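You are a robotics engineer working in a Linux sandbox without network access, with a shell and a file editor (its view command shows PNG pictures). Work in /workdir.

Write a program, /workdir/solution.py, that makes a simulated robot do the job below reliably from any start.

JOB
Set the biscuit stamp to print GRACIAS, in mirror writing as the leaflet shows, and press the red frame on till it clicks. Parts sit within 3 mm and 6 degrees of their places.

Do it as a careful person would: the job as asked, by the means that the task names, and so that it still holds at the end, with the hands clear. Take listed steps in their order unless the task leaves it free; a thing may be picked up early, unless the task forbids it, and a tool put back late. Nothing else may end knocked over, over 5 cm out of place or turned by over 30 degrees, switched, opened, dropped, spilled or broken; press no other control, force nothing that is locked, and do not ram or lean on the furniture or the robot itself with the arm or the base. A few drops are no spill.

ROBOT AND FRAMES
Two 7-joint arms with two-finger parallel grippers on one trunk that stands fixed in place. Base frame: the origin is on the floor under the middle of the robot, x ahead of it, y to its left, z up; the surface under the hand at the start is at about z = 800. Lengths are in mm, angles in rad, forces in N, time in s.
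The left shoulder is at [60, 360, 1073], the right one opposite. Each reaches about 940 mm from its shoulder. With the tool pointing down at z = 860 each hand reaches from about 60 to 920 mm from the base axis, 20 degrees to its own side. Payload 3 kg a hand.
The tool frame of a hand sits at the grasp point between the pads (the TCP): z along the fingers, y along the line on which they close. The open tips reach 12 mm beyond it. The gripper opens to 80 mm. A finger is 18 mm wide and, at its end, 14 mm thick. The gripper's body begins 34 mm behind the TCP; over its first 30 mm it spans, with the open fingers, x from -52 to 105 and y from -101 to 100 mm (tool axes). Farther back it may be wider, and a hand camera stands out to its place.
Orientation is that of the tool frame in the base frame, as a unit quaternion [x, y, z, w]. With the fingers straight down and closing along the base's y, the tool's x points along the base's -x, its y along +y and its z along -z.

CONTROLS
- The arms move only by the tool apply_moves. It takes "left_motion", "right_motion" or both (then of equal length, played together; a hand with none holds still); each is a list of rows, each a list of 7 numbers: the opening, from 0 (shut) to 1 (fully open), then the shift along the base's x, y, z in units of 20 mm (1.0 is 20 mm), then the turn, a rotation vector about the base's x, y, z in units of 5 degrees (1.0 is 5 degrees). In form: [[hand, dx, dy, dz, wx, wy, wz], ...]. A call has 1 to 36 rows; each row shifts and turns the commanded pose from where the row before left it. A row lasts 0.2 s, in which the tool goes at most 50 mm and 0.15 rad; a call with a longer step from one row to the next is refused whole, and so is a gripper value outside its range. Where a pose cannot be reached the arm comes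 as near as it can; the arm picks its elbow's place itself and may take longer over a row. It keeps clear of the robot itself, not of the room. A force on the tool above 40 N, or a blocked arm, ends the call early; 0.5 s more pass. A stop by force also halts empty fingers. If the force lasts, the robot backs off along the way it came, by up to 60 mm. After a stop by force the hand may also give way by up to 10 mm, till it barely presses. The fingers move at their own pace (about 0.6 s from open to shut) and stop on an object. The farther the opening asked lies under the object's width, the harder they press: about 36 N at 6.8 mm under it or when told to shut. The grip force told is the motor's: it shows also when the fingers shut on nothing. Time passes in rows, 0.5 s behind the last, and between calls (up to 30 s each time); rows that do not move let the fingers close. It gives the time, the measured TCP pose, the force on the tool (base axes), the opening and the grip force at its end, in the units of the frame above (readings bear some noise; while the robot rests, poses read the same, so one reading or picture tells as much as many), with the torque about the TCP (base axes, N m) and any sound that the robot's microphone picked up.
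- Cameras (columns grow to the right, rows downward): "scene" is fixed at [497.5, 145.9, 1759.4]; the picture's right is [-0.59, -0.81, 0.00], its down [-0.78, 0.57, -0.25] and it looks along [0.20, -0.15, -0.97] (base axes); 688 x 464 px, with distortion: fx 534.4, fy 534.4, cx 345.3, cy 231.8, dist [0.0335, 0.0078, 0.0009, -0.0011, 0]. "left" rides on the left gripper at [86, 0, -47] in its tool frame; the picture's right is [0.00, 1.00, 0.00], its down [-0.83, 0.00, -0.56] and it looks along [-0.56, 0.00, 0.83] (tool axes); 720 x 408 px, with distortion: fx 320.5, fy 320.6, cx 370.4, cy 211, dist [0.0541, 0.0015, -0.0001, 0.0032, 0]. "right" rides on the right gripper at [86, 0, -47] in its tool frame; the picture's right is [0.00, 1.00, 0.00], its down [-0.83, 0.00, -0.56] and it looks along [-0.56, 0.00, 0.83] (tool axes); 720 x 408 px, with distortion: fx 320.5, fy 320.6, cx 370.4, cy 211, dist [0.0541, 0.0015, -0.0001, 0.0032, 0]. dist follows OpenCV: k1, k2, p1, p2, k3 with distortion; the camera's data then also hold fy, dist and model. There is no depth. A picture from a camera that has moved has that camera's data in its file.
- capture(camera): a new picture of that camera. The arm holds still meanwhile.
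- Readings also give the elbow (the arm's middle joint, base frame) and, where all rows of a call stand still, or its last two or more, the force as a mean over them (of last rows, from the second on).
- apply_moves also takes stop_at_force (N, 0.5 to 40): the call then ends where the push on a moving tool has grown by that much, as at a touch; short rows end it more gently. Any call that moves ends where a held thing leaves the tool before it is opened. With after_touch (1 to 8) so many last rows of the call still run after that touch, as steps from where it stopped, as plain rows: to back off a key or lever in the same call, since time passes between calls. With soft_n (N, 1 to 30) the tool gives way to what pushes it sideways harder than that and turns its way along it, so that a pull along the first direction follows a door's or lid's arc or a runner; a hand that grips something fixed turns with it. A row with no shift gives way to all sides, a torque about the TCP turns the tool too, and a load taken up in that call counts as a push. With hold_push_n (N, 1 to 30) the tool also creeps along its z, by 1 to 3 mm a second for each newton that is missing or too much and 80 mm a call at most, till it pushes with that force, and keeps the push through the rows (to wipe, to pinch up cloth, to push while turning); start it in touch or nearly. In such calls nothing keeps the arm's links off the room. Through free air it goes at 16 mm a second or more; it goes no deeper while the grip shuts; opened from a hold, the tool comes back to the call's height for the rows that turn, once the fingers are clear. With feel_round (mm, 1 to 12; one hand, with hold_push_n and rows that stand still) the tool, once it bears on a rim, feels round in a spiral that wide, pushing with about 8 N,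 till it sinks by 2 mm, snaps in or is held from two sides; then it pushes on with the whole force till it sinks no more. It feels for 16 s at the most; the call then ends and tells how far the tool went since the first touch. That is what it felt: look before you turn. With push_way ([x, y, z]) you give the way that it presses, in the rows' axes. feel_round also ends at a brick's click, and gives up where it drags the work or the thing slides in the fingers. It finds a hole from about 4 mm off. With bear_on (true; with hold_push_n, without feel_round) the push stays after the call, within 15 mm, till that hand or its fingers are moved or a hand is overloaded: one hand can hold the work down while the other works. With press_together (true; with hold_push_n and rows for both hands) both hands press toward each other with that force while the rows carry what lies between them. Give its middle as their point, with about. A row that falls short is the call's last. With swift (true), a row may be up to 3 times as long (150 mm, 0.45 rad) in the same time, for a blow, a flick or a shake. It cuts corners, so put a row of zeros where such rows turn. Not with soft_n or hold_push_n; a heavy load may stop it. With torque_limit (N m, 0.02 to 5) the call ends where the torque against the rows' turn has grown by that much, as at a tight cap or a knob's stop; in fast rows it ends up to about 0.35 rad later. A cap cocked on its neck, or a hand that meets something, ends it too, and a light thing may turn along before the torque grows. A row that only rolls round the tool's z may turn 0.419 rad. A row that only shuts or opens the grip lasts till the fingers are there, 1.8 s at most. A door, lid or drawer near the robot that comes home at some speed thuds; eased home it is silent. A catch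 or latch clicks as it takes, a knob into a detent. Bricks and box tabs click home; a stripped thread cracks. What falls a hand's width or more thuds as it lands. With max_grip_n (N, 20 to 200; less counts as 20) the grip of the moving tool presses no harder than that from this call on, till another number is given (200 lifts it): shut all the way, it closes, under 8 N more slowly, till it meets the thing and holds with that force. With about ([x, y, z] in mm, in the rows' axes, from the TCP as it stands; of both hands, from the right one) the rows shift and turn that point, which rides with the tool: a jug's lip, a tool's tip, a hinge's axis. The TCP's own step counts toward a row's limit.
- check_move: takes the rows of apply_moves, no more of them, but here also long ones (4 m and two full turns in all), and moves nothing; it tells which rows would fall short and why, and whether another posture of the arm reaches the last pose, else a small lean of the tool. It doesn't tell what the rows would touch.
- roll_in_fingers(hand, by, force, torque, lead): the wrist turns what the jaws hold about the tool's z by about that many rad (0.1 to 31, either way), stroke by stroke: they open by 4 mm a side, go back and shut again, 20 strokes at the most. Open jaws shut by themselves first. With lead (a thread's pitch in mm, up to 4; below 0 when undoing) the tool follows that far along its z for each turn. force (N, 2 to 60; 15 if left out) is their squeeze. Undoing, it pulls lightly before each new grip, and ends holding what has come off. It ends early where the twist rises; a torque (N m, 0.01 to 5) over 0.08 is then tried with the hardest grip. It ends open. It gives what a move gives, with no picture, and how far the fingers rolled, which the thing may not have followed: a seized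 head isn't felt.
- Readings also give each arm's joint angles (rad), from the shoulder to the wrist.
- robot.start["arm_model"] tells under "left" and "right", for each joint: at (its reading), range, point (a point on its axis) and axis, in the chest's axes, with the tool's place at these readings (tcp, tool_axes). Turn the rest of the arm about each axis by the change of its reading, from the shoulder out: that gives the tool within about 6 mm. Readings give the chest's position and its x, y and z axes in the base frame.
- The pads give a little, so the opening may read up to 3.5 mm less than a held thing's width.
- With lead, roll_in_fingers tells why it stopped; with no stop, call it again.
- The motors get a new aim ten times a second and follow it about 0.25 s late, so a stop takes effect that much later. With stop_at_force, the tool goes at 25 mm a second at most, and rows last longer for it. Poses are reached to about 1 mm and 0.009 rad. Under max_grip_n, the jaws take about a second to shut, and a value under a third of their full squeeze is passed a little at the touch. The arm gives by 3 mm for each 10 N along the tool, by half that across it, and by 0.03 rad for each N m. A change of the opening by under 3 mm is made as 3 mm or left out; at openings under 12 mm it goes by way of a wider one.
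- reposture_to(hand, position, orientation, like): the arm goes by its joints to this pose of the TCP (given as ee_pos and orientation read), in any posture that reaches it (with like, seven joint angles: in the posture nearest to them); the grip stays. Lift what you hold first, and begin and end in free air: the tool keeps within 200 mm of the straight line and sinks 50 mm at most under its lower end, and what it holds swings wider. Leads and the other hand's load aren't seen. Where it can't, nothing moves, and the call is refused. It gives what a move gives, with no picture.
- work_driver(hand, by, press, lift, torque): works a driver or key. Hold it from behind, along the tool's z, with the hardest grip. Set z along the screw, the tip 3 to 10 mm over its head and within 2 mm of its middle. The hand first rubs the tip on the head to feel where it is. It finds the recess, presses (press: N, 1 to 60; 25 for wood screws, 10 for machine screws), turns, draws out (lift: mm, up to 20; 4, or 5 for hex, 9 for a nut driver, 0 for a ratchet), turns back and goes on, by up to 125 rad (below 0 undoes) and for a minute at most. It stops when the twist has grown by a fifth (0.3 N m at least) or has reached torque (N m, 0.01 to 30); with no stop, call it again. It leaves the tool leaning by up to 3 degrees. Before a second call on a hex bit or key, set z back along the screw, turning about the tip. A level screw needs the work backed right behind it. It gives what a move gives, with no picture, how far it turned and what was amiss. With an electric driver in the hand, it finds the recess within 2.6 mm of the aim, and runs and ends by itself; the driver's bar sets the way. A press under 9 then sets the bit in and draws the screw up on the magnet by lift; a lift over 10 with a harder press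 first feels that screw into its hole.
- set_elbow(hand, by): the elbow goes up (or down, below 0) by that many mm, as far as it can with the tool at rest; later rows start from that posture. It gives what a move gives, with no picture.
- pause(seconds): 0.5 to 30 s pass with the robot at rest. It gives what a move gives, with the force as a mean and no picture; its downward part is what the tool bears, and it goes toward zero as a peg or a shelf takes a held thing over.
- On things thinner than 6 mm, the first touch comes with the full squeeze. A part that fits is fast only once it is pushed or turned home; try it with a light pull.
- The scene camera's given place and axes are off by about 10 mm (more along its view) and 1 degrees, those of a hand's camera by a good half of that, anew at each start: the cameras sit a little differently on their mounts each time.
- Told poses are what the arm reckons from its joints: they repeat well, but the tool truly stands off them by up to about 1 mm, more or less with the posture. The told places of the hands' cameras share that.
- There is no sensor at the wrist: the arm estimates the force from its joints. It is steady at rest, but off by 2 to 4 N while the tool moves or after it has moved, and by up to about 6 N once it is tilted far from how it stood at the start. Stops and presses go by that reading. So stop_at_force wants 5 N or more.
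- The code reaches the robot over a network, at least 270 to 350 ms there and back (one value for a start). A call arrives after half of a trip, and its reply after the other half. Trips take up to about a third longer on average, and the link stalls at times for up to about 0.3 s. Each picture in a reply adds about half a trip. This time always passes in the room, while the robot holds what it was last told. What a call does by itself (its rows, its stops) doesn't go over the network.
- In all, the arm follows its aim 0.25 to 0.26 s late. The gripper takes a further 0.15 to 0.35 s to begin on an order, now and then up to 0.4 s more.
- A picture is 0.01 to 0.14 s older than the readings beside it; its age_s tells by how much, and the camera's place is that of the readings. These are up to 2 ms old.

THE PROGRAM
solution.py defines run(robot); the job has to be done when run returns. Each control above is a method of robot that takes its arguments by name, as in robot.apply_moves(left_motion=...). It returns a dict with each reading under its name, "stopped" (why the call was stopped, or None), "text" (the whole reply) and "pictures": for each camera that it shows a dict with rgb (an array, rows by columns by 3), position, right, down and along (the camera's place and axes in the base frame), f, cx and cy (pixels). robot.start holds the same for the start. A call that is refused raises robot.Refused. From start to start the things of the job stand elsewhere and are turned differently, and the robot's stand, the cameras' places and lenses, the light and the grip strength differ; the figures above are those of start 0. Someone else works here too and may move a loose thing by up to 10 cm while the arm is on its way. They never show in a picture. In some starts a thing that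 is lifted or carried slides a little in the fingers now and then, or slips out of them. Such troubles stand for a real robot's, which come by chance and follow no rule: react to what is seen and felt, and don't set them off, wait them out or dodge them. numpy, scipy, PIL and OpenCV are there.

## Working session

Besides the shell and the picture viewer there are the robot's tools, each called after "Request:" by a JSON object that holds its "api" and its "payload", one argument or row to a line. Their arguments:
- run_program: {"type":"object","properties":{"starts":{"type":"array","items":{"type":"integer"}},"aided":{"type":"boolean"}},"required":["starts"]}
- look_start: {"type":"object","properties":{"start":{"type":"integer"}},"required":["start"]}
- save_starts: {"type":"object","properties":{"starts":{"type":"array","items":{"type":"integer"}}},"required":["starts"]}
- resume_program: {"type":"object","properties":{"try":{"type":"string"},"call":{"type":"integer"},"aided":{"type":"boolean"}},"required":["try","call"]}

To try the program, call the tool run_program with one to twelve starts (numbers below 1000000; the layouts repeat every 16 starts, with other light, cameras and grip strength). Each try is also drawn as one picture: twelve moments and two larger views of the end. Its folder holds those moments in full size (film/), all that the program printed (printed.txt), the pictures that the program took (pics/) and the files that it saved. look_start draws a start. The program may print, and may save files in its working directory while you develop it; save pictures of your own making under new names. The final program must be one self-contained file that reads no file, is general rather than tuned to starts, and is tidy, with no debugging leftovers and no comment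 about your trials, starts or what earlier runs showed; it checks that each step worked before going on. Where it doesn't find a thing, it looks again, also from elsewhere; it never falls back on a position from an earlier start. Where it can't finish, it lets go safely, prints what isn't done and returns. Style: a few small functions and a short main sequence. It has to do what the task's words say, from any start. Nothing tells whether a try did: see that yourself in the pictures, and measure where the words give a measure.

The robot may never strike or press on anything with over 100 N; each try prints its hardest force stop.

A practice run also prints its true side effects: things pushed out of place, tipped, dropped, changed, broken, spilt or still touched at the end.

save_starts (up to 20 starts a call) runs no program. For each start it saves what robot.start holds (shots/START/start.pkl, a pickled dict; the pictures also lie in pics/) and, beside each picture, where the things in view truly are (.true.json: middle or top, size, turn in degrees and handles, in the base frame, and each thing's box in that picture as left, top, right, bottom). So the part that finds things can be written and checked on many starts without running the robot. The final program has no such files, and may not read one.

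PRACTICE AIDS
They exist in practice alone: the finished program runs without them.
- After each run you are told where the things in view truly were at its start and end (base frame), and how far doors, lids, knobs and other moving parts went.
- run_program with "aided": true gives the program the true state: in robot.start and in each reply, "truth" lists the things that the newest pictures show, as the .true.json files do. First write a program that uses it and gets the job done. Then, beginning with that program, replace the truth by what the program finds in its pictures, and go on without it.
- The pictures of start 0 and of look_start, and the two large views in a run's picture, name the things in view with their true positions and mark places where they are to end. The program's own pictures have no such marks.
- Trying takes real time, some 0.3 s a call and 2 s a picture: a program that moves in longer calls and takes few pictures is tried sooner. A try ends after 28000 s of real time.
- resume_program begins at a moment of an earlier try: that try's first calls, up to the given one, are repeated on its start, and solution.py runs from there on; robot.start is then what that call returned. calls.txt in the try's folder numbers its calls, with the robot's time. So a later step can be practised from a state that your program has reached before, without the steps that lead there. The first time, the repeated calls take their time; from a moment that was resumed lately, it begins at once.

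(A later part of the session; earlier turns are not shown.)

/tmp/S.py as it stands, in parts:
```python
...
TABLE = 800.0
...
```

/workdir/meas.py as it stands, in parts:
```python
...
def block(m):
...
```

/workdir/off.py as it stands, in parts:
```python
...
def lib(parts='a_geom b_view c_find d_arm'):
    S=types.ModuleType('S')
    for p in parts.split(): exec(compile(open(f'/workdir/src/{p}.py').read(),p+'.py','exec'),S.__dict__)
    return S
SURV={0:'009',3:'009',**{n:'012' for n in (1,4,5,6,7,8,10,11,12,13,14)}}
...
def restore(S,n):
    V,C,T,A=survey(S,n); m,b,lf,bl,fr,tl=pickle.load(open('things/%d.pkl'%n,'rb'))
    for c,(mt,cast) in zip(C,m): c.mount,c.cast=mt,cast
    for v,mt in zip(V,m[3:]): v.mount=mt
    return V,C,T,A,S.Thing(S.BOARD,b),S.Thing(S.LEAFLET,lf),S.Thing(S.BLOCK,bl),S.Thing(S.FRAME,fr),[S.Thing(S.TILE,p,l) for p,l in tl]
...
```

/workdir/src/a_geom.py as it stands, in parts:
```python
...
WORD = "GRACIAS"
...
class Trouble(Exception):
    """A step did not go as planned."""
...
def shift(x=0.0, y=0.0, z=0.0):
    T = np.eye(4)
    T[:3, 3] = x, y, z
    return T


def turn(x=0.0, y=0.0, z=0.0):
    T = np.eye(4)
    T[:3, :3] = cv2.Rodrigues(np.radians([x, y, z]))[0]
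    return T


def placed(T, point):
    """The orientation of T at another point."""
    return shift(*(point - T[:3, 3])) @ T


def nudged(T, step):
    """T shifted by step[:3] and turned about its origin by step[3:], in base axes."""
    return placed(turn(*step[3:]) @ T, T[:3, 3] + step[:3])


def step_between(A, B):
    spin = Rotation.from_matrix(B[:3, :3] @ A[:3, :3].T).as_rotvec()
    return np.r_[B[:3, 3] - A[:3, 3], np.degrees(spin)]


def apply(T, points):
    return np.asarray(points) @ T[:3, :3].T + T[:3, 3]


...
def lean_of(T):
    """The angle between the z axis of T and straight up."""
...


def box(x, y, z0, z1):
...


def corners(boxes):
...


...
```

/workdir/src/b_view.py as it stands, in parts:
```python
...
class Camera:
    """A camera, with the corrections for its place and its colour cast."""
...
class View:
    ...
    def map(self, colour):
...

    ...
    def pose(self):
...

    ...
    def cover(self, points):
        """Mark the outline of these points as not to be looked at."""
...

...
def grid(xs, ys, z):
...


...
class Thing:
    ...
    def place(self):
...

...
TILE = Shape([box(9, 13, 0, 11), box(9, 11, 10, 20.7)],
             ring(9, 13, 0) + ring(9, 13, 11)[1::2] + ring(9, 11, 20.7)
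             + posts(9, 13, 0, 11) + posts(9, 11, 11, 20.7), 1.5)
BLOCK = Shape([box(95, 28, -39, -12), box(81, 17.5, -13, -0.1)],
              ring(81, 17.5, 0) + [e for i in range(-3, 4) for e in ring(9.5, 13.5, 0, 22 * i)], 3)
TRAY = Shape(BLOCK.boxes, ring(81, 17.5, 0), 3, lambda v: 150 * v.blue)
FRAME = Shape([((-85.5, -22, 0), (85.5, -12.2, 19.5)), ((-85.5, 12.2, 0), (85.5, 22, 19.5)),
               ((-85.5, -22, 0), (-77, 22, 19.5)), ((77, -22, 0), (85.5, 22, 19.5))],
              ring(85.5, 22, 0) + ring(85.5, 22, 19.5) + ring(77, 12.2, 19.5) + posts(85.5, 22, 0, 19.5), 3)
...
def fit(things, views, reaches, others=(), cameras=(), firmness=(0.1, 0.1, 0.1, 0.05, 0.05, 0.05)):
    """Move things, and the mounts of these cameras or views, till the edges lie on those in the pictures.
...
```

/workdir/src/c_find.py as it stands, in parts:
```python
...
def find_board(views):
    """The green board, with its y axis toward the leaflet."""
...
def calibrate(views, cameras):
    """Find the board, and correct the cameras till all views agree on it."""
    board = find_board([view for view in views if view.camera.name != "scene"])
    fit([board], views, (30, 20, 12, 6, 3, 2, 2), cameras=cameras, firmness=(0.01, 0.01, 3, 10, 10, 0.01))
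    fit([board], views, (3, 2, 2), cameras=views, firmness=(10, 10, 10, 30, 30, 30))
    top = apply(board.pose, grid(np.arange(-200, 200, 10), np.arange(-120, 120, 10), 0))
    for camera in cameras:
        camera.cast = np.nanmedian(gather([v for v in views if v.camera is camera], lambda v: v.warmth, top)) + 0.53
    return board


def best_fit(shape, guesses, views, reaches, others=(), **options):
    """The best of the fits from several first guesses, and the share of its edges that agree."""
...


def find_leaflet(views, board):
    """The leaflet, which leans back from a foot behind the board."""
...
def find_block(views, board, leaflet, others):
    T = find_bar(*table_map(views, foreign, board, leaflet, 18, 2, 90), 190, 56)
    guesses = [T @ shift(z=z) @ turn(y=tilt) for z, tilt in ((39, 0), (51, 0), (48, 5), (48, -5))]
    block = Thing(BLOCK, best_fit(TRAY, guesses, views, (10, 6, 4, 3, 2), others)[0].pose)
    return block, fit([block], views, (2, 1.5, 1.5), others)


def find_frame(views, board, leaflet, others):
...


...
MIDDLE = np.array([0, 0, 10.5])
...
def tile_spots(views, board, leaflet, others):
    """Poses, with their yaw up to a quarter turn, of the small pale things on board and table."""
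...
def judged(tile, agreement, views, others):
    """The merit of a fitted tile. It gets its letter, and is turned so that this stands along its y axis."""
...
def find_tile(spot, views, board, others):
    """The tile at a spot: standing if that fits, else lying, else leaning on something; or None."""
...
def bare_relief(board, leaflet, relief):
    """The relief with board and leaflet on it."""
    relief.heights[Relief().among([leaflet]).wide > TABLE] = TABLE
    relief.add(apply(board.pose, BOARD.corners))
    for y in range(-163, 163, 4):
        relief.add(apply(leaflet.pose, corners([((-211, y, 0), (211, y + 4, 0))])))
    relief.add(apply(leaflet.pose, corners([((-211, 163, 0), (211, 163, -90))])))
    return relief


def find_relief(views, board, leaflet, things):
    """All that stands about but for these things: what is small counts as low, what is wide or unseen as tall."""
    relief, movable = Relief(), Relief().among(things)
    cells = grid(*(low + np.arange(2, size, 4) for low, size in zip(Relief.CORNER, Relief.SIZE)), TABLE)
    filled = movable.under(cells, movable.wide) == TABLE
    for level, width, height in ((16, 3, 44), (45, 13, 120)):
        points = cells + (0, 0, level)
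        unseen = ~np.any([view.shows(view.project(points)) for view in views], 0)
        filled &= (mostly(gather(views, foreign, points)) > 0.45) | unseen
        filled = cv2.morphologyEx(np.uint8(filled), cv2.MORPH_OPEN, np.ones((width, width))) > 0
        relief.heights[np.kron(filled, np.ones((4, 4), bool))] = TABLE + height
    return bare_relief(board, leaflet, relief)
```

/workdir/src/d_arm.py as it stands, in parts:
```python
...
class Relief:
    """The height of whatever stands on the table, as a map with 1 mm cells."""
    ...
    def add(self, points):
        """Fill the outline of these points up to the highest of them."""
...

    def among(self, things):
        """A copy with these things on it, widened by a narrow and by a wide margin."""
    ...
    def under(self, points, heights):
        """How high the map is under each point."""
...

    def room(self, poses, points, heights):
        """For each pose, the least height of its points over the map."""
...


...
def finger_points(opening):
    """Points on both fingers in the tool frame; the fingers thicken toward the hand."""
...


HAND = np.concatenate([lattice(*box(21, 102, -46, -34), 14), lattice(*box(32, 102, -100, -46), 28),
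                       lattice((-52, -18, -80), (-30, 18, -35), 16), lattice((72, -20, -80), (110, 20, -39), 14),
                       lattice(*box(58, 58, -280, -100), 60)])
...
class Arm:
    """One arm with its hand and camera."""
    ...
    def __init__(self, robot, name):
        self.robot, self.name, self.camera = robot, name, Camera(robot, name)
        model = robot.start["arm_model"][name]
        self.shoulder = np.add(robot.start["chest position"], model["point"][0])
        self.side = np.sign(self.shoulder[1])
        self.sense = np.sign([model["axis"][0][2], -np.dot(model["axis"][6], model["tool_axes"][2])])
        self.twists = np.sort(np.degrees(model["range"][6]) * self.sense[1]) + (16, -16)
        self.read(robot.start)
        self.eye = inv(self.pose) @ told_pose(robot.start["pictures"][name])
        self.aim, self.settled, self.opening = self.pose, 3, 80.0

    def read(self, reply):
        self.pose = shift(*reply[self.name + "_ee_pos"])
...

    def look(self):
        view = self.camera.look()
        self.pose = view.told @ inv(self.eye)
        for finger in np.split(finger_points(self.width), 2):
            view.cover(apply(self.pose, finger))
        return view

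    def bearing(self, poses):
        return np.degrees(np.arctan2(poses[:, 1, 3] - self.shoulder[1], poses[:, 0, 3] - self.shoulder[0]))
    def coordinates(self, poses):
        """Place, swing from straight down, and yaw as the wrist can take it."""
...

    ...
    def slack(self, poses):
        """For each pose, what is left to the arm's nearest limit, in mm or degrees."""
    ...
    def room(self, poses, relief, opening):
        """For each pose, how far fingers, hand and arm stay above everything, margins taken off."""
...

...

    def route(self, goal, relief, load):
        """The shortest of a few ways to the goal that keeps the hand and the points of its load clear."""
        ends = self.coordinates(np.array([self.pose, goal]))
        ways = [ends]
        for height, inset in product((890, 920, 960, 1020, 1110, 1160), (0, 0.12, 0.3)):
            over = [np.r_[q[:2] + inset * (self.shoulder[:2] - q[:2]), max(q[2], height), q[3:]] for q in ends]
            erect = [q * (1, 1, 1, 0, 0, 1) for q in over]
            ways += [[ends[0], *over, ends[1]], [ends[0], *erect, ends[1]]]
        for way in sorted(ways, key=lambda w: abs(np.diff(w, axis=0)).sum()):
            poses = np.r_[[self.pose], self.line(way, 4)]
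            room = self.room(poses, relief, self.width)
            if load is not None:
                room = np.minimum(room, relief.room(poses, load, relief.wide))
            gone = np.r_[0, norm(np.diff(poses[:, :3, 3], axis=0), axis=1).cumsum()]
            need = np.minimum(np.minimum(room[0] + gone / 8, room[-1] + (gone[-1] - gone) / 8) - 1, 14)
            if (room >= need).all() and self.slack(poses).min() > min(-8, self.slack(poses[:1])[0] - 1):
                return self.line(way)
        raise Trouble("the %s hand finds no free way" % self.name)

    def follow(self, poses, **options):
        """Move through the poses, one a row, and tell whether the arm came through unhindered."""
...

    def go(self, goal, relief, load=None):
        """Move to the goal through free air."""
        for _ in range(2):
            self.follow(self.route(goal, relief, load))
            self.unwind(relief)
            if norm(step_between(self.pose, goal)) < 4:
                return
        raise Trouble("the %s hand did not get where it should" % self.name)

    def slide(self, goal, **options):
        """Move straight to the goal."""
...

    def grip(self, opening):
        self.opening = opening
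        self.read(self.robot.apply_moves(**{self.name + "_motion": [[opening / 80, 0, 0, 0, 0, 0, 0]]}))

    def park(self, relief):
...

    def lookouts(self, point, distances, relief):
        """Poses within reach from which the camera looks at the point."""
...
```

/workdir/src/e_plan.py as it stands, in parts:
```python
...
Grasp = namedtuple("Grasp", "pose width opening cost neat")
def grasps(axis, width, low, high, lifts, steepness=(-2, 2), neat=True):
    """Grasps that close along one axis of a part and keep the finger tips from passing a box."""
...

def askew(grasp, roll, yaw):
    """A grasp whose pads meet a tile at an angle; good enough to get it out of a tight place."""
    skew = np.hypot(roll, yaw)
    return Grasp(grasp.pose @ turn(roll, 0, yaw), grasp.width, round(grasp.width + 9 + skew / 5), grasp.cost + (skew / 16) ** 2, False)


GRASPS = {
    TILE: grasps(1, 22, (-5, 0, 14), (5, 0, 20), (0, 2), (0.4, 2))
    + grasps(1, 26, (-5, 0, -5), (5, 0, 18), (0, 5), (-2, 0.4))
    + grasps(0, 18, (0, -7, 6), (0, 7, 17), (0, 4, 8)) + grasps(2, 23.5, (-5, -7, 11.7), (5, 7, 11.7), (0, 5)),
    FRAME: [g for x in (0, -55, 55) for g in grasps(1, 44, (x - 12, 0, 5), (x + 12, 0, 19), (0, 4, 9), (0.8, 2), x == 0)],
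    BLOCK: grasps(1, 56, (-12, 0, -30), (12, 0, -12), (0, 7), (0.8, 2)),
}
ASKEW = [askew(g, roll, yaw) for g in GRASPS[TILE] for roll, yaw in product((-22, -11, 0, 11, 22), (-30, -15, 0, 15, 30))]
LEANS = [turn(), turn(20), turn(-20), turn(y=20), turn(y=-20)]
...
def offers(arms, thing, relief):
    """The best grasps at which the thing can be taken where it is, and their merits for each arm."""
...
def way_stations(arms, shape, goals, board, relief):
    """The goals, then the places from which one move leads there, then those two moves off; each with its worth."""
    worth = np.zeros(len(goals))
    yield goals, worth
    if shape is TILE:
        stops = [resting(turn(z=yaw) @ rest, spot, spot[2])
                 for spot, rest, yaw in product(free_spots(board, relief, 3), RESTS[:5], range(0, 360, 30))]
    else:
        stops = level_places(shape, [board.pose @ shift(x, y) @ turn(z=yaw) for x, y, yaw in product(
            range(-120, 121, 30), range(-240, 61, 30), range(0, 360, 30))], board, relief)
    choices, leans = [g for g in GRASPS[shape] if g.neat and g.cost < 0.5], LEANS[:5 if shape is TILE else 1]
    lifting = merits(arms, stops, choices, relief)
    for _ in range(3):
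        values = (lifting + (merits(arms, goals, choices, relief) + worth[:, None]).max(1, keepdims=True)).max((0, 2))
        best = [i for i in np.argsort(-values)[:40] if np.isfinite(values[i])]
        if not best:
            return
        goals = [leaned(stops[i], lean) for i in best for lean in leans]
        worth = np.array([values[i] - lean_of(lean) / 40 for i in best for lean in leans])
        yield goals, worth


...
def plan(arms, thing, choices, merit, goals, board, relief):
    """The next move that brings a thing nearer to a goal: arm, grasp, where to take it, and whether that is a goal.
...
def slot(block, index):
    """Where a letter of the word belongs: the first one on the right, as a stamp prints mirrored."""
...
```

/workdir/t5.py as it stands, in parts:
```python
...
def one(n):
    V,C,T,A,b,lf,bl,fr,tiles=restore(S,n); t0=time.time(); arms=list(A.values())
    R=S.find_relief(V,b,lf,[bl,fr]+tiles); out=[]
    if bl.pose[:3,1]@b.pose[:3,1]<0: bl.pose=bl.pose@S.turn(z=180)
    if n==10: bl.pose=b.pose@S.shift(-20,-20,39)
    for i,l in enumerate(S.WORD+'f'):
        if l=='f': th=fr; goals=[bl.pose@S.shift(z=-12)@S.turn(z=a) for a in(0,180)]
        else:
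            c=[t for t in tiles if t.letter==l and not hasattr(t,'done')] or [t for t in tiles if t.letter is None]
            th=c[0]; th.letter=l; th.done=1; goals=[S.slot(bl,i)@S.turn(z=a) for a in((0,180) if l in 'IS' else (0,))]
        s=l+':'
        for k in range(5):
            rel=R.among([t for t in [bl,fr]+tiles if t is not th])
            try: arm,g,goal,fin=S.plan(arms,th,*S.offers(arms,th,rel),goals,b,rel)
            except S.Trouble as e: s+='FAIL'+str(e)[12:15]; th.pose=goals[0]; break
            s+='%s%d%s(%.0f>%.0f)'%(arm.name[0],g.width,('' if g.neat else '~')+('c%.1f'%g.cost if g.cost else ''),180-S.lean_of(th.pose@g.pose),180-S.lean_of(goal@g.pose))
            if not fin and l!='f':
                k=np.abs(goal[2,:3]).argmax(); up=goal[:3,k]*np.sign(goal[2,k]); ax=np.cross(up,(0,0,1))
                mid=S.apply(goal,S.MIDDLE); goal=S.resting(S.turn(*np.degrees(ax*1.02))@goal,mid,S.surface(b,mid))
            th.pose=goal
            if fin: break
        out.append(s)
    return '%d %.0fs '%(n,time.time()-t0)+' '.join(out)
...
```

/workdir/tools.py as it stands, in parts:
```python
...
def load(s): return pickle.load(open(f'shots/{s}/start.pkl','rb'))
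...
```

View /workdir/v/a.png

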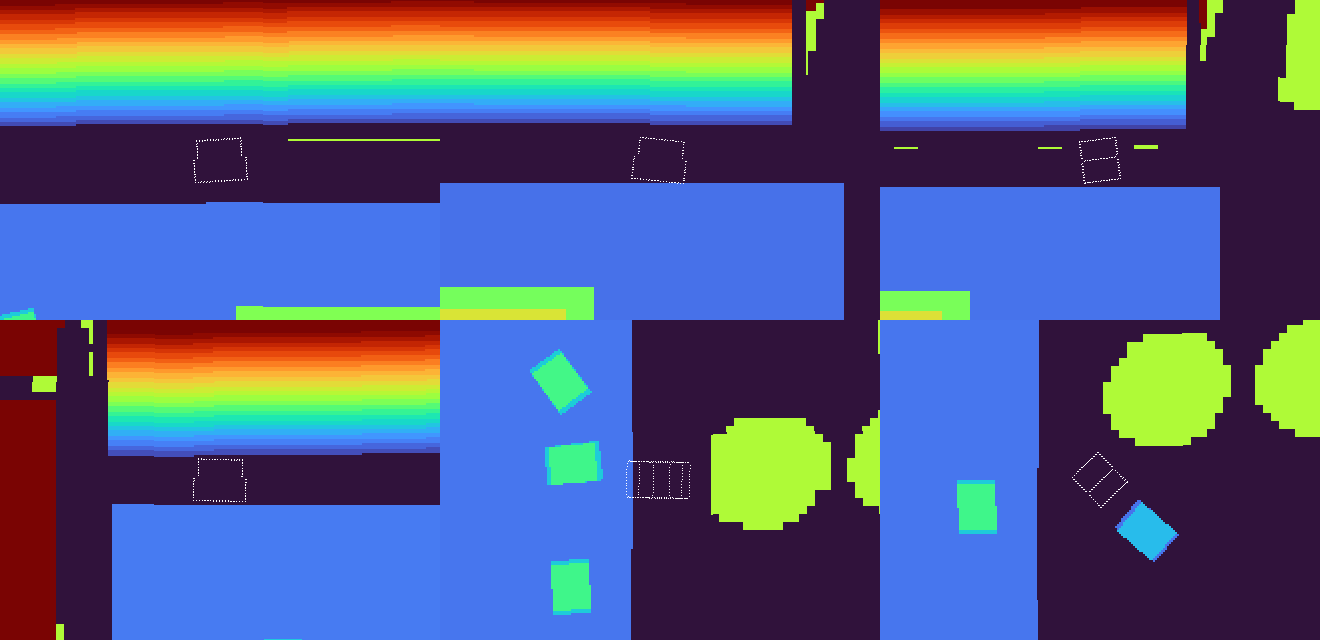

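```bash
cd /workdir && python3 - <<'E'
s=open('src/c_find.py').read()
s=s.replace("relief, movable = Relief(), Relief().among(things)","relief, movable = Relief(), Relief().among([*things, leaflet])")
s=s.replace("    relief.heights[Relief().among([leaflet]).wide > TABLE] = TABLE\n","")
open('src/c_find.py','w').write(s)
s=open('src/e_plan.py').read()
i=s.index('def askew'); j=s.index('GRASPS = {')
s=s[:i]+'''def askew(grasp, roll, yaw, x, y):
    """A grasp whose pads meet a tile at an angle or off its middle; good enough to get it out of a tight place."""
    skew = np.hypot(roll, yaw)
    opening = min(3 * round((grasp.width + 9 + skew / 5 + 2 * abs(y)) / 3), 80)
    cost = grasp.cost + (skew / 16) ** 2 + (abs(x) + abs(y)) / 8
    return Grasp(grasp.pose @ turn(roll, 0, yaw) @ shift(x, y), grasp.width, opening, cost, False)


'''+s[j:]
s=s.replace('''ASKEW = [askew(g, roll, yaw) for g in GRASPS[TILE] for roll, yaw in product((-22, -11, 0, 11, 22), (-30, -15, 0, 15, 30))]''','''ASKEW = [askew(grasp, *off) for grasp in GRASPS[TILE]
         for off in [*product((-22, -11, 0, 11, 22), (-30, -15, 0, 15, 30), (-3, 0, 3), (0,)),
                     *product((-8, -4, 0, 4, 8), (0,), (-3, 0, 3), (-24, 24))]]''')
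s=s.replace("grasps(1, 26, (-5, 0, -5), (5, 0, 18), (0, 5), (-2, 0.4))","grasps(1, 26, (-5, 0, 1), (5, 0, 21), (0, 5), (-2, 0.4))")
s=s.replace("best = [i for i in np.argsort(-values)[:40] if np.isfinite(values[i])]\n        if not best:","best = np.flatnonzero(np.isfinite(values))\n        if not len(best):")
open('src/e_plan.py','w').write(s)
E
sed -i 's/S.shift(-20,-20,39)/S.shift(30,0,39)/' t5.py; export OMP_NUM_THREADS=1 OPENBLAS_NUM_THREADS=1; python3 t5.py 3 7 8 10 11 13; python3 -c "
import time;t=time.time()
from off import *
S=lib('a_geom b_view c_find d_arm e_plan');print(time.time()-t,len(S.ASKEW))"
```

```text
3 4s G:r22(11>10) R:r26~c3.0(31>30)r22(40>30)r22(10>10) A:l22~c2.5(40>40)r22(10>10) C:r22(1>0) I:r22(1>0) A:r22(22>20) S:r22(2>0) f:l44c0.4(18>0)
7 5s G:l22(8>10) R:r22(1>0) A:r22(1>0) C:l18~c2.2(17>16)l22(10>10) I:l22(9>10) A:l26~c1.6(15>15)l22(40>30)l22(10>10) S:l22(0>0) f:r44~(15>20)r44c0.4(0>0)
8 7s G:r22(11>10) R:r22(0>0) A:l18c0.4(30>10)r22(0>0) C:r22(10>10)r22(10>10) I:r18~c0.4(10>10)r18(40>30)r22(10>10) A:r26(2>0)r22(40>30)r22(10>10) S:r22(11>10) f:r44(15>10)
10 2s G:r18c0.8(10>10) R:r22(10>10) A:r22(10>10) C:r22(20>20) I:r22(10>10) A:r18(5>10)r22(10>10) S:r22(9>10) f:l44(7>10)
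11 5s G:l23~c3.0(1>0)l18c0.4(40>30)l22(30>30) R:l22(1>0) A:l22(10>10) C:r22~c3.1(11>11)l22(10>10) I:l22(11>10) A:l22(22>20) S:r22(11>10) f:l44c0.4(0>0)
13 4s G:l22(10>10) R:r22(0>0)l22(10>10) A:l22(19>20) C:r22(1>0)l22(30>30) I:l22c0.8(30>30) A:FAILget S:r22(1>0)r22(30>30) f:l44c0.4(30>30)
1.1504168510437012 52920
```

```bash
cd /workdir && cat > t4.py <<'E'
from off import *
S=lib('a_geom b_view c_find d_arm e_plan'); ims=[]
for n,k in ((13,0),):
    V,C,T,A,b,lf,bl,fr,tiles=restore(S,n); arms=list(A.values())
    print([(t['name'],S.apply(S.inv(b.pose),t['centre']).round(),t.get('size'),t['yaw']) for t in T if 'scale' in t['name']], np.degrees(np.arctan2(b.pose[1,0],b.pose[0,0])))
    th=[t for t in tiles if S.lean_of(t.pose)>20][k]
    R=S.find_relief(V,b,lf,[bl,fr]+tiles).among([t for t in [bl,fr]+tiles if t is not th])
    G=np.array([g.pose for g in S.ASKEW]); Tt=th.pose@G; ok=np.where((Tt[:,2,2]<-.68)&(np.array([g.opening for g in S.ASKEW])>70))[0]; rows=[]
    for arm in arms:
        sl=arm.slack(Tt[ok]); h=R.room(Tt[ok],S.HAND,R.wide)-3; hn=R.room(Tt[ok],S.HAND,R.narrow)-3; f=np.array([R.room(Tt[[i]],S.finger_points(S.ASKEW[i].opening),R.narrow)[0]-1.5 for i in ok])
        m=np.min([sl,hn,f],0)
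        for j in np.argsort(-m)[:4]:
            g=S.ASKEW[ok[j]]; X=S.inv(b.pose)@Tt[ok[j]]
            print('    ',arm.name[0],g.width,'c%.1f'%g.cost,'sl%.0f h%.0f hn%.0f f%.0f'%(sl[j],h[j],hn[j],f[j]),'z',X[:3,2].round(2),'y',X[:3,1].round(2),'x',X[:3,0].round(1),X[:3,3].round(),S.apply(X,S.HAND[:400])[:,0].min().round())
    for y in (100,130,150,170): 
        xs=np.arange(-260,-225); print(y,xs[R.under(S.apply(b.pose,S.grid(xs,np.array([y]),0)),R.heights)[:,0]>850].max(initial=-999))
E
python3 t4.py
```

```text
[('weighing scale', array([-420.,  179.,   46.]), [355.0, 330.0, 116.0], -90.0)] 90.13503687974526
     l 26 c4.2 sl32 h-76 hn10 f4 z [-0.05  0.51 -0.86] y [ 1.    0.01 -0.06] x [0.  0.9 0.5] [-143.  150.   11.] -243.0
     l 26 c3.8 sl27 h-72 hn6 f3 z [ 0.01  0.18 -0.98] y [-1.    0.02 -0.  ] x [-0.  -1.  -0.2] [-143.  152.   10.] -246.0
     l 26 c3.9 sl23 h-67 hn4 f2 z [-0.06  0.19 -0.98] y [-1.    0.01  0.06] x [-0.  -1.  -0.2] [-143.  152.    8.] -243.0
     l 26 c4.2 sl27 h-71 hn7 f1 z [ 0.01  0.18 -0.98] y [-1.    0.02 -0.  ] x [-0.  -1.  -0.2] [-143.  155.   10.] -246.0
     r 26 c4.2 sl39 h-76 hn10 f4 z [-0.05  0.51 -0.86] y [ 1.    0.01 -0.06] x [0.  0.9 0.5] [-143.  150.   11.] -243.0
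     r 26 c3.8 sl14 h-72 hn6 f3 z [ 0.01  0.18 -0.98] y [-1.    0.02 -0.  ] x [-0.  -1.  -0.2] [-143.  152.   10.] -246.0
     r 26 c3.9 sl16 h-67 hn4 f2 z [-0.06  0.19 -0.98] y [-1.    0.01  0.06] x [-0.  -1.  -0.2] [-143.  152.    8.] -243.0
     r 26 c4.2 sl13 h-71 hn7 f1 z [ 0.01  0.18 -0.98] y [-1.    0.02 -0.  ] x [-0.  -1.  -0.2] [-143.  155.   10.] -246.0
100 -249
130 -249
150 -249
170 -249
```

```bash
cd /workdir
python3 - <<'E'
s=open('src/c_find.py').read()
s=s.replace('''    for level, width, height in ((16, 3, 44), (45, 13, 120)):''','''    for level, width, overhang, height in ((16, 3, 0, 44), (45, 13, 2, 120)):''')
s=s.replace('''        filled = cv2.morphologyEx(np.uint8(filled), cv2.MORPH_OPEN, np.ones((width, width))) > 0
''','''        filled = cv2.dilate(cv2.erode(np.uint8(filled), np.ones((width, width))), np.ones((width + 2 * overhang,) * 2)) > 0
''')
s=s.replace('''    fit([board], views, (3, 2, 2), cameras=views, firmness=(10, 10, 10, 30, 30, 30))
''','''    fit([board], views, (3, 2, 2), cameras=views, firmness=(10, 10, 10, 30, 30, 30))
''')
s=s.replace('''    block = Thing(BLOCK, best_fit(TRAY, guesses, views, (10, 6, 4, 3, 2), others)[0].pose)
    return block, fit([block], views, (2, 1.5, 1.5), others)''','''    block = Thing(BLOCK, best_fit(TRAY, guesses, views, (10, 6, 4, 3, 2), others)[0].pose)
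    return block, fit([block], views, (2, 1.5, 1.5), others)''')
open('src/c_find.py','w').write(s)

s=open('src/d_arm.py').read()
s=s.replace('''        self.aim, self.settled, self.opening = self.pose, 3, 80.0
''','''        self.aim, self.settled, self.opening = self.pose, 3, 80.0
        self.load = self.hold = self.grasp = None
''')
s=s.replace('''        for finger in np.split(finger_points(self.width), 2):
            view.cover(apply(self.pose, finger))
''','''        for finger in np.split(finger_points(self.width), 2):
            view.cover(apply(self.pose, finger))
        if self.load:
            self.load.pose = self.pose @ self.hold
''')
s=s.replace("def route(self, goal, relief, load):","def route(self, goal, relief):")
s=s.replace("keeps the hand and the points of its load clear","keeps the hand and its load clear")
s=s.replace('''            room = self.room(poses, relief, self.width)
            if load is not None:
                room = np.minimum(room, relief.room(poses, load, relief.wide))
''','''            room = self.room(poses, relief, max(self.width, self.opening))
            if self.load:
                room = np.minimum(room, relief.room(poses, apply(self.hold, self.load.shape.points), relief.wide))
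''')
s=s.replace("def go(self, goal, relief, load=None):","def go(self, goal, relief):").replace("self.route(goal, relief, load)","self.route(goal, relief)")
s=s.replace('''    def grip(self, opening):''','''    def lower(self, goal, step, force):
        """Move straight to the goal in short rows, and tell whether nothing was in the way."""
        way = step_between(self.pose, goal)
        count = int(norm(way[:3]) / step) + 1
        return self.follow([nudged(self.pose, way * (k + 1) / count) for k in range(count)], stop_at_force=force)

    def grip(self, opening):''')
open('src/d_arm.py','w').write(s)
E
cat > src/f_job.py <<'E'


# ---------------------------------------------------------------- keeping track of things

def varied(poses, count):
    """A few of the poses whose orientations differ most."""
    flat = poses[:, :3, :3].reshape(-1, 9)
    chosen = [poses[:, 2, 0].argmax()]
    while len(chosen) < count:
        chosen.append(norm(flat[:, None] - flat[chosen], axis=2).min(1).argmax())
    return poses[chosen]


class Bench:
    """The arms, and what is known about the things in front of them."""

    def __init__(self, robot):
        self.arms, self.scene = [Arm(robot, name) for name in ("left", "right")], Camera(robot, "scene")
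        self.ground, self.things, self.slots = Relief(np.full(Relief.SIZE, TABLE + 240, np.float32)), [], {}

    def relief(self, without=None):
        for index, tile in self.slots.items():
            tile.pose = slot(self.block, index)
        return self.ground.among([t for t in self.things if t is not without and all(t is not a.load for a in self.arms)])

    def others(self):
        return self.things + [self.board, self.leaflet]

    def tour(self):
        """Pictures from above with the arms out of the way, and from both hands from several sides."""
        for arm in self.arms:
            arm.opening = 0 if arm.load else 80
            arm.park(self.relief())
        views = [self.scene.look()]
        board, relief = find_board(views), Relief()
        relief.add(apply(board.pose, corners([box(700, 400, 0, 110)])))
        for y in range(0, 200, 10):
            relief.add(apply(board.pose, corners([((-255, 140 + y, 0), (255, 400, min(1.38 * y + 10, 260)))])))
        relief = relief.among([])
        for arm in self.arms:
            poses = varied(arm.lookouts(board.place + (0, 90 * arm.side, 0), (270, 330), relief), 5)
            for T in poses[arm.coordinates(poses)[:, 5].argsort()[::int(arm.side)]]:
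                arm.go(T, relief)
                views.append(arm.look())
                if arm.load:
                    views[-1].cover(apply(arm.load.pose, 1.2 * arm.load.shape.corners))
            arm.park(relief)
        return views

    def survey(self):
        """Find everything anew."""
        views, cameras = self.tour(), [self.scene] + [arm.camera for arm in self.arms]
        held = {arm.load.shape: arm.load for arm in self.arms if arm.load}
        self.board = calibrate(views, cameras)
        self.leaflet, self.things, self.slots = find_leaflet(views, self.board), [], {}
        self.block, q = find_block(views, self.board, self.leaflet, [self.leaflet])
        if self.block.pose[:3, 1] @ self.board.pose[:3, 1] < 0:
            self.block.pose = self.block.pose @ turn(z=180)
        self.things.append(self.block)
        self.frame, qf = (held[FRAME], 1) if FRAME in held else find_frame(views, self.board, self.leaflet, self.others())
        self.things += [self.frame] * (FRAME not in held)
        for index in range(len(WORD)):
            tile = Thing(TILE, slot(self.block, index))
            merit = judged(tile, fit([tile], views, (3, 2), self.others(), firmness=(3,) * 6), views, [self.frame])
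            if tile.letter:
                self.things.append(tile)
                if tile.letter == WORD[index] and (tile.letter in "IS" or tile.pose[:3, 1] @ self.block.pose[:3, 1] > 0):
                    self.slots[index] = tile
        for _ in range(2):
            for spot in tile_spots(views, self.board, self.leaflet, self.things):
                tile = find_tile(spot, views, self.board, self.others())[1]
                self.things += [tile] * (tile is not None)
            qq = fit(self.things + [self.board], views, (5, 4, 3, 3, 2, 2, 1.5), self.others(), cameras + views)
        self.ground = find_relief(views, self.board, self.leaflet, self.things)
        self.things += held.values()
        note('survey', q, qf, qq, ''.join(t.letter or '?' for t in self.things if t.shape is TILE), list(self.slots))

    def track(self, thing, view, firmness):
        """Bring the pose of a thing up to date from a close picture."""
        before = thing.pose
        guesses = [shift(x, y) @ before for x, y in ((0, 0), (2, 2), (2, -2), (-2, 2), (-2, -2))]
        others = [t for t in self.others() if t is not thing]
        found, agreement = best_fit(thing.shape, guesses, [view], (8, 6, 4, 3, 2, 2), others, firmness=firmness)
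        note('track', thing.letter or len(thing.shape.points), agreement, step_between(before, found.pose))
        if agreement < 0.35:
            raise Trouble("a thing is not where it was")
        thing.pose = found.pose


# ---------------------------------------------------------------- handling

def clear_for(bench, arm):
    for other in bench.arms:
        if other is not arm:
            other.park(bench.relief())


def take(bench, arm, thing, grasp):
    """Look at a thing from close by, take it, and lift it."""
    clear_for(bench, arm)
    arm.opening = grasp.opening
    arm.go(shift(z=45) @ thing.pose @ grasp.pose, bench.relief())
    bench.track(thing, arm.look(), (0.1, 0.1, 4, 4, 4, 0.05))
    goal = thing.pose @ grasp.pose
    arm.slide(shift(z=32) @ goal)
    free = arm.lower(goal, 4, 8)
    note('at', free, step_between(goal, arm.pose))
    if free:
        arm.grip(0)
        note('width', arm.width, grasp.width)
        if abs(arm.width - grasp.width) < (3 if grasp.neat else 9):
            hold = inv(goal) @ thing.pose
            middle = apply(inv(arm.pose) @ thing.pose, thing.shape.corners.mean(0)) * (1, 0, 1)
            arm.load, arm.grasp, arm.hold = thing, grasp, placed(hold, middle - hold[:3, :3] @ thing.shape.corners.mean(0))
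        else:
            arm.grip(grasp.opening)
    arm.slide(shift(z=45) @ arm.pose)
    if not arm.load:
        raise Trouble("the fingers did not get hold of it")


def check_load(bench, arm):
    if arm.width < arm.grasp.width - 7:
        bench.things.remove(arm.load)
        arm.load = None
        raise Trouble("it slipped out of the fingers")


def release(arm):
    arm.grip(arm.grasp.opening)
    thing, arm.load = arm.load, None
    thing.pose = arm.pose @ arm.hold
    arm.slide(shift(z=45) @ arm.pose)


def set_down(bench, arm, place):
    """Put the load down, and see how it has come to rest."""
    thing, goal = arm.load, place @ inv(arm.hold)
    arm.go(shift(z=30) @ goal, bench.relief())
    check_load(bench, arm)
    arm.slide(shift(z=12) @ goal)
    free = arm.lower(shift(z=0.5) @ goal, 2, 6)
    note('down', free, step_between(goal, arm.pose))
    release(arm)
    view = arm.look()
    if thing.shape is not TILE:
        return bench.track(thing, view, (0.1, 0.1, 4, 4, 4, 0.05))
    way = thing.pose[:3, abs(thing.pose[2, :3]).argmin()]
    spot = shift(*apply(thing.pose, MIDDLE)) @ turn(z=np.degrees(np.arctan2(way[1], way[0])))
    merit, found = find_tile(spot, [view], bench.board, [t for t in bench.others() if t is not thing])
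    note('rest', merit, found and (found.letter, step_between(thing.pose, found.pose)))
    if found is None:
        raise Trouble("the tile did not come to rest where it was put")
    thing.pose, thing.letter = found.pose, found.letter


def advance(bench, thing, goals):
    """Make one move with a thing. Returns the arm and the goal if it now holds the thing fit for that goal."""
    relief, holder = bench.relief(thing), [arm for arm in bench.arms if arm.load is thing]
    if holder:
        move = plan(holder, thing, [holder[0].grasp], np.zeros((1, 1)), goals, bench.board, relief)
    else:
        move = plan(bench.arms, thing, *offers(bench.arms, thing, relief), goals, bench.board, relief)
    arm, grasp, place, last = move
    note('plan', thing.letter, arm.name, grasp[1:], 180 - lean_of(thing.pose @ grasp.pose), 180 - lean_of(place @ grasp.pose), last)
    if not holder:
        take(bench, arm, thing, grasp)
    if last:
        return arm, place
    set_down(bench, arm, place)


def measure(bench, arm):
    """See how the block stands and how the load sits in the fingers, both in one picture."""
    view = arm.look()
    check_load(bench, arm)
    bench.track(arm.load, view, (1, 1, 1, 1, 1, 1))
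    arm.hold = inv(arm.pose) @ arm.load.pose
    bench.track(bench.block, view, (0.1, 0.1, 0.5, 8, 8, 0.05))


def mate(bench, arm, place, entry, clear):
    """Lower the load onto the block till it is at this place; it meets the block that high over it."""
    seat = inv(bench.block.pose) @ place

    def tool(height):
        return bench.block.pose @ shift(z=height) @ seat @ inv(arm.hold)

    arm.go(tool(clear + 22), bench.relief())
    measure(bench, arm)
    for attempt in range(6):
        arm.slide(tool(entry + 7))
        note('near', step_between(tool(entry + 7), arm.pose))
        measure(bench, arm)
        for height in (4.5, 2):
            arm.slide(tool(entry + height))
            note('near', step_between(tool(entry + height), arm.pose))
        free = arm.lower(tool(-1), 1.5, 6)
        off = step_between(tool(0), arm.pose)
        note('MATE', attempt, free, off)
        arm.look()
        if off[2] < entry - 4:
            return
    raise Trouble("it does not go in")


def set_letter(bench, index):
    """Bring a tile with this letter of the word into its pocket."""
    letter = WORD[index]
    for _ in range(8):
        if index in bench.slots:
            return
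        loose = [t for t in bench.things if t.shape is TILE and t not in bench.slots.values()]
        tiles = [a.load for a in bench.arms if a.load] or [t for t in loose if t.letter == letter] or [t for t in loose if not t.letter]
        if not tiles:
            raise Trouble("no tile with the letter %s is to be seen" % letter)
        tile = tiles[0]
        ready = advance(bench, tile, [slot(bench.block, index) @ turn(z=a) for a in (0, 180)[:1 + (letter in "IS")]])
        if ready:
            arm, place = ready
            mate(bench, arm, place, 9.7, 24)
            release(arm)
            view = arm.look()
            bench.track(bench.block, view, (0.1, 0.1, 0.5, 8, 8, 0.05))
            tile.pose = slot(bench.block, index)
            bench.track(tile, view, (0.1, 0.1, 1, 1, 1, 0.05))
            note('SEAT', judged(tile, 0, [view], []), tile.letter)
            bench.slots[index] = tile
    raise Trouble("the letter %s is not set" % letter)


def press_frame(bench):
    for _ in range(4):
        ready = advance(bench, bench.frame, [bench.block.pose @ shift(z=-12) @ turn(z=a) for a in (0, 180)])
        if ready:
            arm, place = ready
            mate(bench, arm, place, 12, 26)
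            free = arm.lower(shift(z=-14) @ arm.pose, 1, 30)
            note('PRESS', free, step_between(place @ inv(arm.hold), arm.pose), arm.text[-200:])
            arm.look()
            release(arm)
            arm.look()
            return


def run(robot):
    bench = Bench(robot)
    for _ in range(2):
        try:
            bench.survey()
            for index in range(len(WORD)):
                set_letter(bench, index)
            press_frame(bench)
            break
        except Trouble as trouble:
            print(trouble)
            note('TROUBLE', trouble)
    for arm in bench.arms:
        arm.park(bench.relief())
E
cat > src/z_dev.py <<'E'


import pickle, traceback, os
LOG, NOTES, LAST = [], [], {}
def note(*a):
    def f(x):
        if isinstance(x, (tuple, list)): return '(' + ' '.join(map(f, x)) + ')'
        if isinstance(x, np.ndarray): return '[' + ' '.join('%.1f' % v for v in x.ravel()) + ']'
        return '%.2f' % x if isinstance(x, float) else str(x)
    NOTES.append('%d/%d %.0fs ' % (LAST.get('n', 0), len(LOG) - 1, LAST.get('clock', 0)) + ' '.join(map(f, a)))
class Spy:
    def __init__(s, robot): s.robot, s.start, s.Refused = robot, robot.start, robot.Refused
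    def __getattr__(s, name):
        def call(**k):
            LAST['n'] = LAST.get('n', 0) + 1
            r = getattr(s.robot, name)(**k)
            LAST['clock'] = r.get('clock', LAST.get('clock', 0))
            if name == 'capture':
                b = LAST['bench']; c = [a.camera for a in b.arms] + [b.scene]
                st = dict(things=[(len(t.shape.points), t.pose, t.letter) for t in b.things], cams={x.name: (x.mount, x.cast) for x in c},
                          arms={a.name: (a.width, a.hold if a.load else None, b.things.index(a.load) if a.load in b.things else None) for a in b.arms},
                          fixed=(b.board.pose, b.leaflet.pose) if hasattr(b, 'leaflet') else None)
                pic = dict(r['pictures'][k['camera']]); pic['rgb'] = cv2.imencode('.png', pic['rgb'])[1]
                LOG.append(dict(cam=k['camera'], pic=pic, truth=r.get('truth'), r=LAST.get('r'), st=st, n=LAST['n']))
            else:
                LAST['r'] = {a: v for a, v in r.items() if a not in ('pictures', 'truth')}
                odd = [l for l in r['text'].split('\n') if any(w in l.lower() for w in ('reach', 'sound', 'click', 'thud', 'slip', 'left the', 'blocked'))]
                if odd or r['stopped']: note('  !', name, str(r['stopped'])[:70], [l[:90] for l in odd])
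            return r
        return call
_run, _init = run, Bench.__init__
def _spy_init(self, robot): LAST['bench'] = self; _init(self, robot)
Bench.__init__ = _spy_init
def run(robot):
    try:
        _run(Spy(robot))
    except Exception:
        note(traceback.format_exc()); print(traceback.format_exc()[-600:])
    finally:
        pickle.dump(dict(log=LOG, start={k: v for k, v in robot.start.items()}), open('log.pkl', 'wb'))
        open('notes.txt', 'w').write('\n'.join(NOTES) + '\n')
E
cat > mk.sh <<'E'
cd /workdir; cat src/a_geom.py src/b_view.py src/c_find.py src/d_arm.py src/e_plan.py src/f_job.py src/z_dev.py > solution.py; python3 -m pyflakes solution.py 2>/dev/null; python3 -c "import solution"
E
sh mk.sh
cat > t4.py <<'E'
from off import *
S=lib()
for n in SURV:
    V,C,T,A,b,lf,bl,fr,tiles=restore(S,n); V2,*_=survey(S,n)
    print(n,S.step_between(b.pose,S.find_board(V2[:1]).pose)[[0,1,5]].round(),end='; ')
E
python3 t4.py
```

```text
0 [-15. -19.  -2.]; 3 [12. 18.  1.]; 1 [ 14. -14.   0.]; 4 [-4. -4. -0.]; 5 [-10.  11.  -0.]; 6 [  6. -18.  -0.]; 7 [-0. 27.  0.]; 8 [-4. -0.  1.]; 10 [-8.  0. -0.]; 11 [ 3. -3.  0.]; 12 [-9.  6.  0.]; 13 [-12.  30.  -0.]; 14 [-8.  4. -0.]; 
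```

Request:
{"api": "run_program", "payload": {
  "starts": [0,1],
  "aided": true
}}

```text
start 0: the program ran to its end; ended at 280 s after 140 calls; force stops 0; side effects: ls g0 is still touched; picture: runs/013_start0/film.png
truly, at the start (base frame, mm): stamp block middle [766.0, -18.0, 831.0], turned -89.0 degrees; letter g tile middle [681.0, -268.0, 812.0], turned -39.0 degrees; letter r tile middle [674.0, 102.0, 824.0], turned 56.0 degrees; letter a tile middle [700.0, -296.0, 812.0], turned -95.0 degrees; letter c tile middle [811.0, 113.0, 824.0], turned -89.0 degrees; letter i tile middle [792.0, -190.0, 824.0], turned -89.0 degrees; letter a tile middle [592.0, 28.0, 824.0], turned 69.0 degrees; letter s tile middle [648.0, -125.0, 824.0], turned -7.0 degrees; stamp frame middle [533.0, 171.0, 816.0], turned 37.0 degrees; letter u tile middle [678.0, 171.0, 824.0], turned -87.0 degrees; wooden biscuit press middle [615.0, 455.0, 843.0], turned 90.0 degrees; letter p tile middle [689.0, -209.0, 824.0], turned 93.0 degrees; letter e tile middle [764.0, 117.0, 824.0], turned -91.0 degrees; dough ball middle [747.0, -305.0, 820.0]; dough ball middle [753.0, -382.0, 820.0]; white thread middle [664.0, -408.0, 801.0]
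truly, at the end (base frame, mm): stamp block middle [767.0, -19.0, 831.0], turned -89.0 degrees; letter g tile middle [620.0, -478.0, 1109.0], turned -90.0 degrees; letter r tile middle [674.0, 102.0, 824.0], turned 56.0 degrees; letter a tile middle [700.0, -296.0, 812.0], turned -95.0 degrees; letter c tile middle [811.0, 113.0, 824.0], turned -89.0 degrees; letter i tile middle [792.0, -190.0, 824.0], turned -89.0 degrees; letter a tile middle [592.0, 28.0, 824.0], turned 69.0 degrees; letter s tile middle [648.0, -125.0, 824.0], turned -7.0 degrees; stamp frame middle [533.0, 171.0, 816.0], turned 37.0 degrees; wooden biscuit press middle [615.0, 455.0, 843.0], turned 90.0 degrees; dough ball middle [734.0, -515.0, 818.0]; white thread middle [664.0, -408.0, 801.0]; dough ball middle [778.0, -465.0, 819.0]; dough ball middle [753.0, -382.0, 820.0]; dough ball middle [799.0, -540.0, 820.0]; dough ball middle [774.0, -629.0, 819.0]
it does not go in
it does not go in

start 1: the program ran to its end; ended at 342 s after 167 calls; force stops 0; side effects: ls r1 is still touched; picture: runs/013_start1/film.png
truly, at the start (base frame, mm): stamp block middle [530.0, 70.0, 831.0], turned 90.0 degrees; letter g tile middle [596.0, 144.0, 824.0], turned -72.0 degrees; letter r tile middle [455.0, 25.0, 824.0], turned 174.0 degrees; letter a tile middle [456.0, 241.0, 824.0], turned -69.0 degrees; letter c tile middle [659.0, -109.0, 824.0], turned 139.0 degrees; letter i tile middle [630.0, 330.0, 812.0], turned 10.0 degrees; letter a tile middle [662.0, 17.0, 824.0], turned 103.0 degrees; letter s tile middle [478.0, 307.0, 812.0], turned -177.0 degrees; stamp frame middle [768.0, 139.0, 818.0], turned 131.0 degrees; letter p tile middle [610.0, 260.0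, 824.0], turned -88.0 degrees; letter u tile middle [615.0, -120.0, 824.0], turned 93.0 degrees; dough ball middle [553.0, 355.0, 820.0]; letter e tile middle [530.0, -65.0, 824.0], turned 89.0 degrees; dough ball middle [547.0, 433.0, 820.0]; dough ball middle [478.0, 443.0, 817.0]; white thread middle [636.0, 458.0, 801.0]
truly, at the end (base frame, mm): stamp block middle [530.0, 69.0, 831.0], turned 90.0 degrees; letter g tile middle [529.0, 135.0, 854.0], turned 90.0 degrees; letter r tile middle [620.0, -478.0, 1115.0], turned 90.0 degrees; letter a tile middle [456.0, 241.0, 824.0], turned -69.0 degrees; letter c tile middle [659.0, -109.0, 824.0], turned 139.0 degrees; letter i tile middle [630.0, 330.0, 812.0], turned 10.0 degrees; letter a tile middle [662.0, 17.0, 824.0], turned 103.0 degrees; letter s tile middle [478.0, 307.0, 812.0], turned -177.0 degrees; stamp frame middle [768.0, 139.0, 818.0], turned 131.0 degrees; wooden biscuit press middle [685.0, -405.0, 843.0], turned -90.0 degrees; dough ball middle [547.0, 433.0, 820.0]; dough ball middle [566.0, 565.0, 818.0]; dough ball middle [522.0, 515.0, 819.0]; dough ball middle [553.0, 355.0, 820.0]; dough ball middle [478.0, 443.0, 817.0]; dough ball middle [501.0, 591.0, 820.0]
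it does not go in
it does not go in
```

```bash
cd /workdir
cut -c1-110 runs/013_start0/notes.txt | head -48; echo; grep -E "MATE|SEAT|plan|width" runs/013_start1/notes.txt | cut -c1-110
```

```text
27/10 72s survey 0.85 0.78 0.90 UECRASIPGA ()
27/10 72s plan G right (22 34 0.00 True) 9.54 9.91 True
30/11 92s track G 0.59 [0.3 0.2 0.0 0.1 0.1 0.2]
32/11 96s at True [-0.3 0.2 0.3 -0.0 -0.0 -0.2]
33/11 98s width 20.90 22
36/12 102s track G 0.57 [0.3 2.7 0.5 -0.5 -0.8 0.7]
36/12 102s track 342 0.84 [1.0 -0.2 0.1 0.0 0.0 -0.1]
37/12 104s near [0.1 -0.4 -0.1 0.0 0.0 -0.0]
38/13 104s track G 0.64 [0.1 0.6 -0.3 -0.1 -0.0 0.2]
38/13 104s track 342 0.78 [-0.1 0.5 -0.1 0.1 0.0 0.0]
39/13 106s near [0.4 0.1 -0.0 -0.1 -0.1 0.1]
40/13 107s near [0.6 -0.0 0.2 -0.1 -0.1 0.1]
41/13 109s   ! apply_moves stopped in row 5 (right hand): the force on the tool changed by as muc ()
41/13 109s MATE 0 False [1.0 -0.0 10.9 -0.2 -0.2 0.1]
43/14 111s near [-0.8 0.3 -0.3 0.2 0.4 0.2]
44/15 111s track G 0.67 [-0.0 0.4 -0.3 -0.1 0.2 0.3]
44/15 111s track 342 0.79 [0.1 0.1 0.1 0.1 0.0 0.0]
45/15 113s near [-0.0 0.0 -0.2 -0.4 0.0 -0.1]
46/15 114s near [0.9 -0.3 0.2 0.1 -0.2 -0.1]
47/15 116s   ! apply_moves stopped in row 5 (right hand): the force on the tool changed by as muc ()
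47/15 116s MATE 1 False [1.0 -0.3 10.9 0.1 -0.3 -0.1]
49/16 118s near [-0.5 0.1 -0.5 0.1 -0.2 -0.1]
50/17 118s track G 0.65 [-0.1 -0.3 0.2 0.0 0.1 0.1]
50/17 118s track 342 0.80 [-0.1 -0.5 0.2 0.0 -0.0 0.0]
51/17 120s near [-0.1 -0.6 0.3 0.1 -0.1 -0.1]
52/17 121s near [0.0 -0.4 0.2 -0.4 0.2 -0.0]
53/17 123s   ! apply_moves stopped in row 4 (right hand): the force on the tool changed by as muc ()
53/17 123s MATE 2 False [0.1 -0.3 11.0 -0.3 0.3 -0.0]
55/18 125s near [-0.1 -0.2 -0.8 0.1 -0.1 -0.1]
56/19 125s track G 0.66 [-0.0 0.2 -0.1 -0.0 0.1 0.3]
56/19 125s track 342 0.79 [-0.2 0.6 -0.5 -0.0 0.0 -0.0]
57/19 127s near [-0.9 0.0 0.8 -0.0 0.0 0.2]
58/19 128s near [-0.3 0.4 0.3 0.1 0.0 0.2]
59/19 130s   ! apply_moves stopped in row 5 (right hand): the force on the tool changed by as muc ()
59/19 130s MATE 3 False [-0.5 0.4 10.2 -0.0 0.0 0.2]
61/20 132s near [0.6 -0.1 -0.2 0.1 0.1 -0.3]
62/21 132s track G 0.63 [0.0 -0.3 0.2 0.1 -0.1 -0.0]
62/21 132s track 342 0.80 [0.1 -0.3 0.5 0.0 0.0 0.0]
63/21 134s near [0.3 -0.0 0.2 0.2 -0.0 -0.3]
64/21 135s near [0.2 0.2 0.3 -0.2 0.3 0.3]
65/21 137s   ! apply_moves stopped in row 5 (right hand): the force on the tool changed by as muc ()
65/21 137s MATE 4 False [0.1 0.0 10.7 -0.2 0.3 0.3]
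67/22 139s near [-0.3 -0.6 0.3 -0.0 0.1 -0.1]
68/23 139s track G 0.65 [-0.1 0.2 -0.1 -0.1 0.3 0.3]
68/23 139s track 342 0.78 [0.2 0.6 -0.4 -0.0 0.0 0.0]
69/23 141s near [-0.5 0.5 0.2 -0.0 0.0 0.1]
70/23 142s near [-0.4 0.4 -0.8 -0.0 0.0 0.1]
71/23 144s   ! apply_moves stopped in row 5 (right hand): the force on the tool changed by as muc ()

27/10 71s plan G left (22 34 0.00 True) 10.39 10.03 True
33/11 108s width 20.90 22
41/13 122s MATE 0 False [0.7 0.3 8.7 -0.0 0.1 0.0]
47/15 130s MATE 1 True [-0.1 -0.1 0.6 -0.1 0.0 -0.1]
51/17 134s SEAT 0.16 G
51/17 134s plan R right (22 34 0.00 True) 1.12 0.01 True
59/18 154s width 21.30 22
67/20 167s MATE 0 False [0.5 0.5 9.7 -0.0 0.2 0.1]
73/22 174s MATE 1 False [0.3 0.2 10.2 0.3 0.0 0.2]
79/24 181s MATE 2 False [0.4 0.5 9.6 -0.3 -0.0 -0.3]
85/26 188s MATE 3 False [0.7 0.7 10.2 -0.2 0.3 0.1]
91/28 194s MATE 4 False [0.5 0.8 9.7 -0.2 0.1 -0.2]
97/30 201s MATE 5 False [0.4 -0.0 10.0 0.0 0.1 0.2]
125/42 275s plan R right (22 34 0.00 True) 39.30 0.17 True
133/44 299s MATE 0 False [-0.3 0.3 9.5 -0.2 0.2 -0.0]
139/46 306s MATE 1 False [-0.6 0.2 9.4 0.3 -0.0 -0.2]
145/48 312s MATE 2 False [0.0 -0.3 9.8 -0.2 0.1 -0.3]
151/50 319s MATE 3 False [0.3 0.8 10.0 -0.3 0.0 0.1]
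157/52 326s MATE 4 False [0.8 0.2 9.7 0.1 0.1 -0.2]
163/54 332s MATE 5 False [-1.0 0.3 9.4 -0.4 -0.0 0.0]
```

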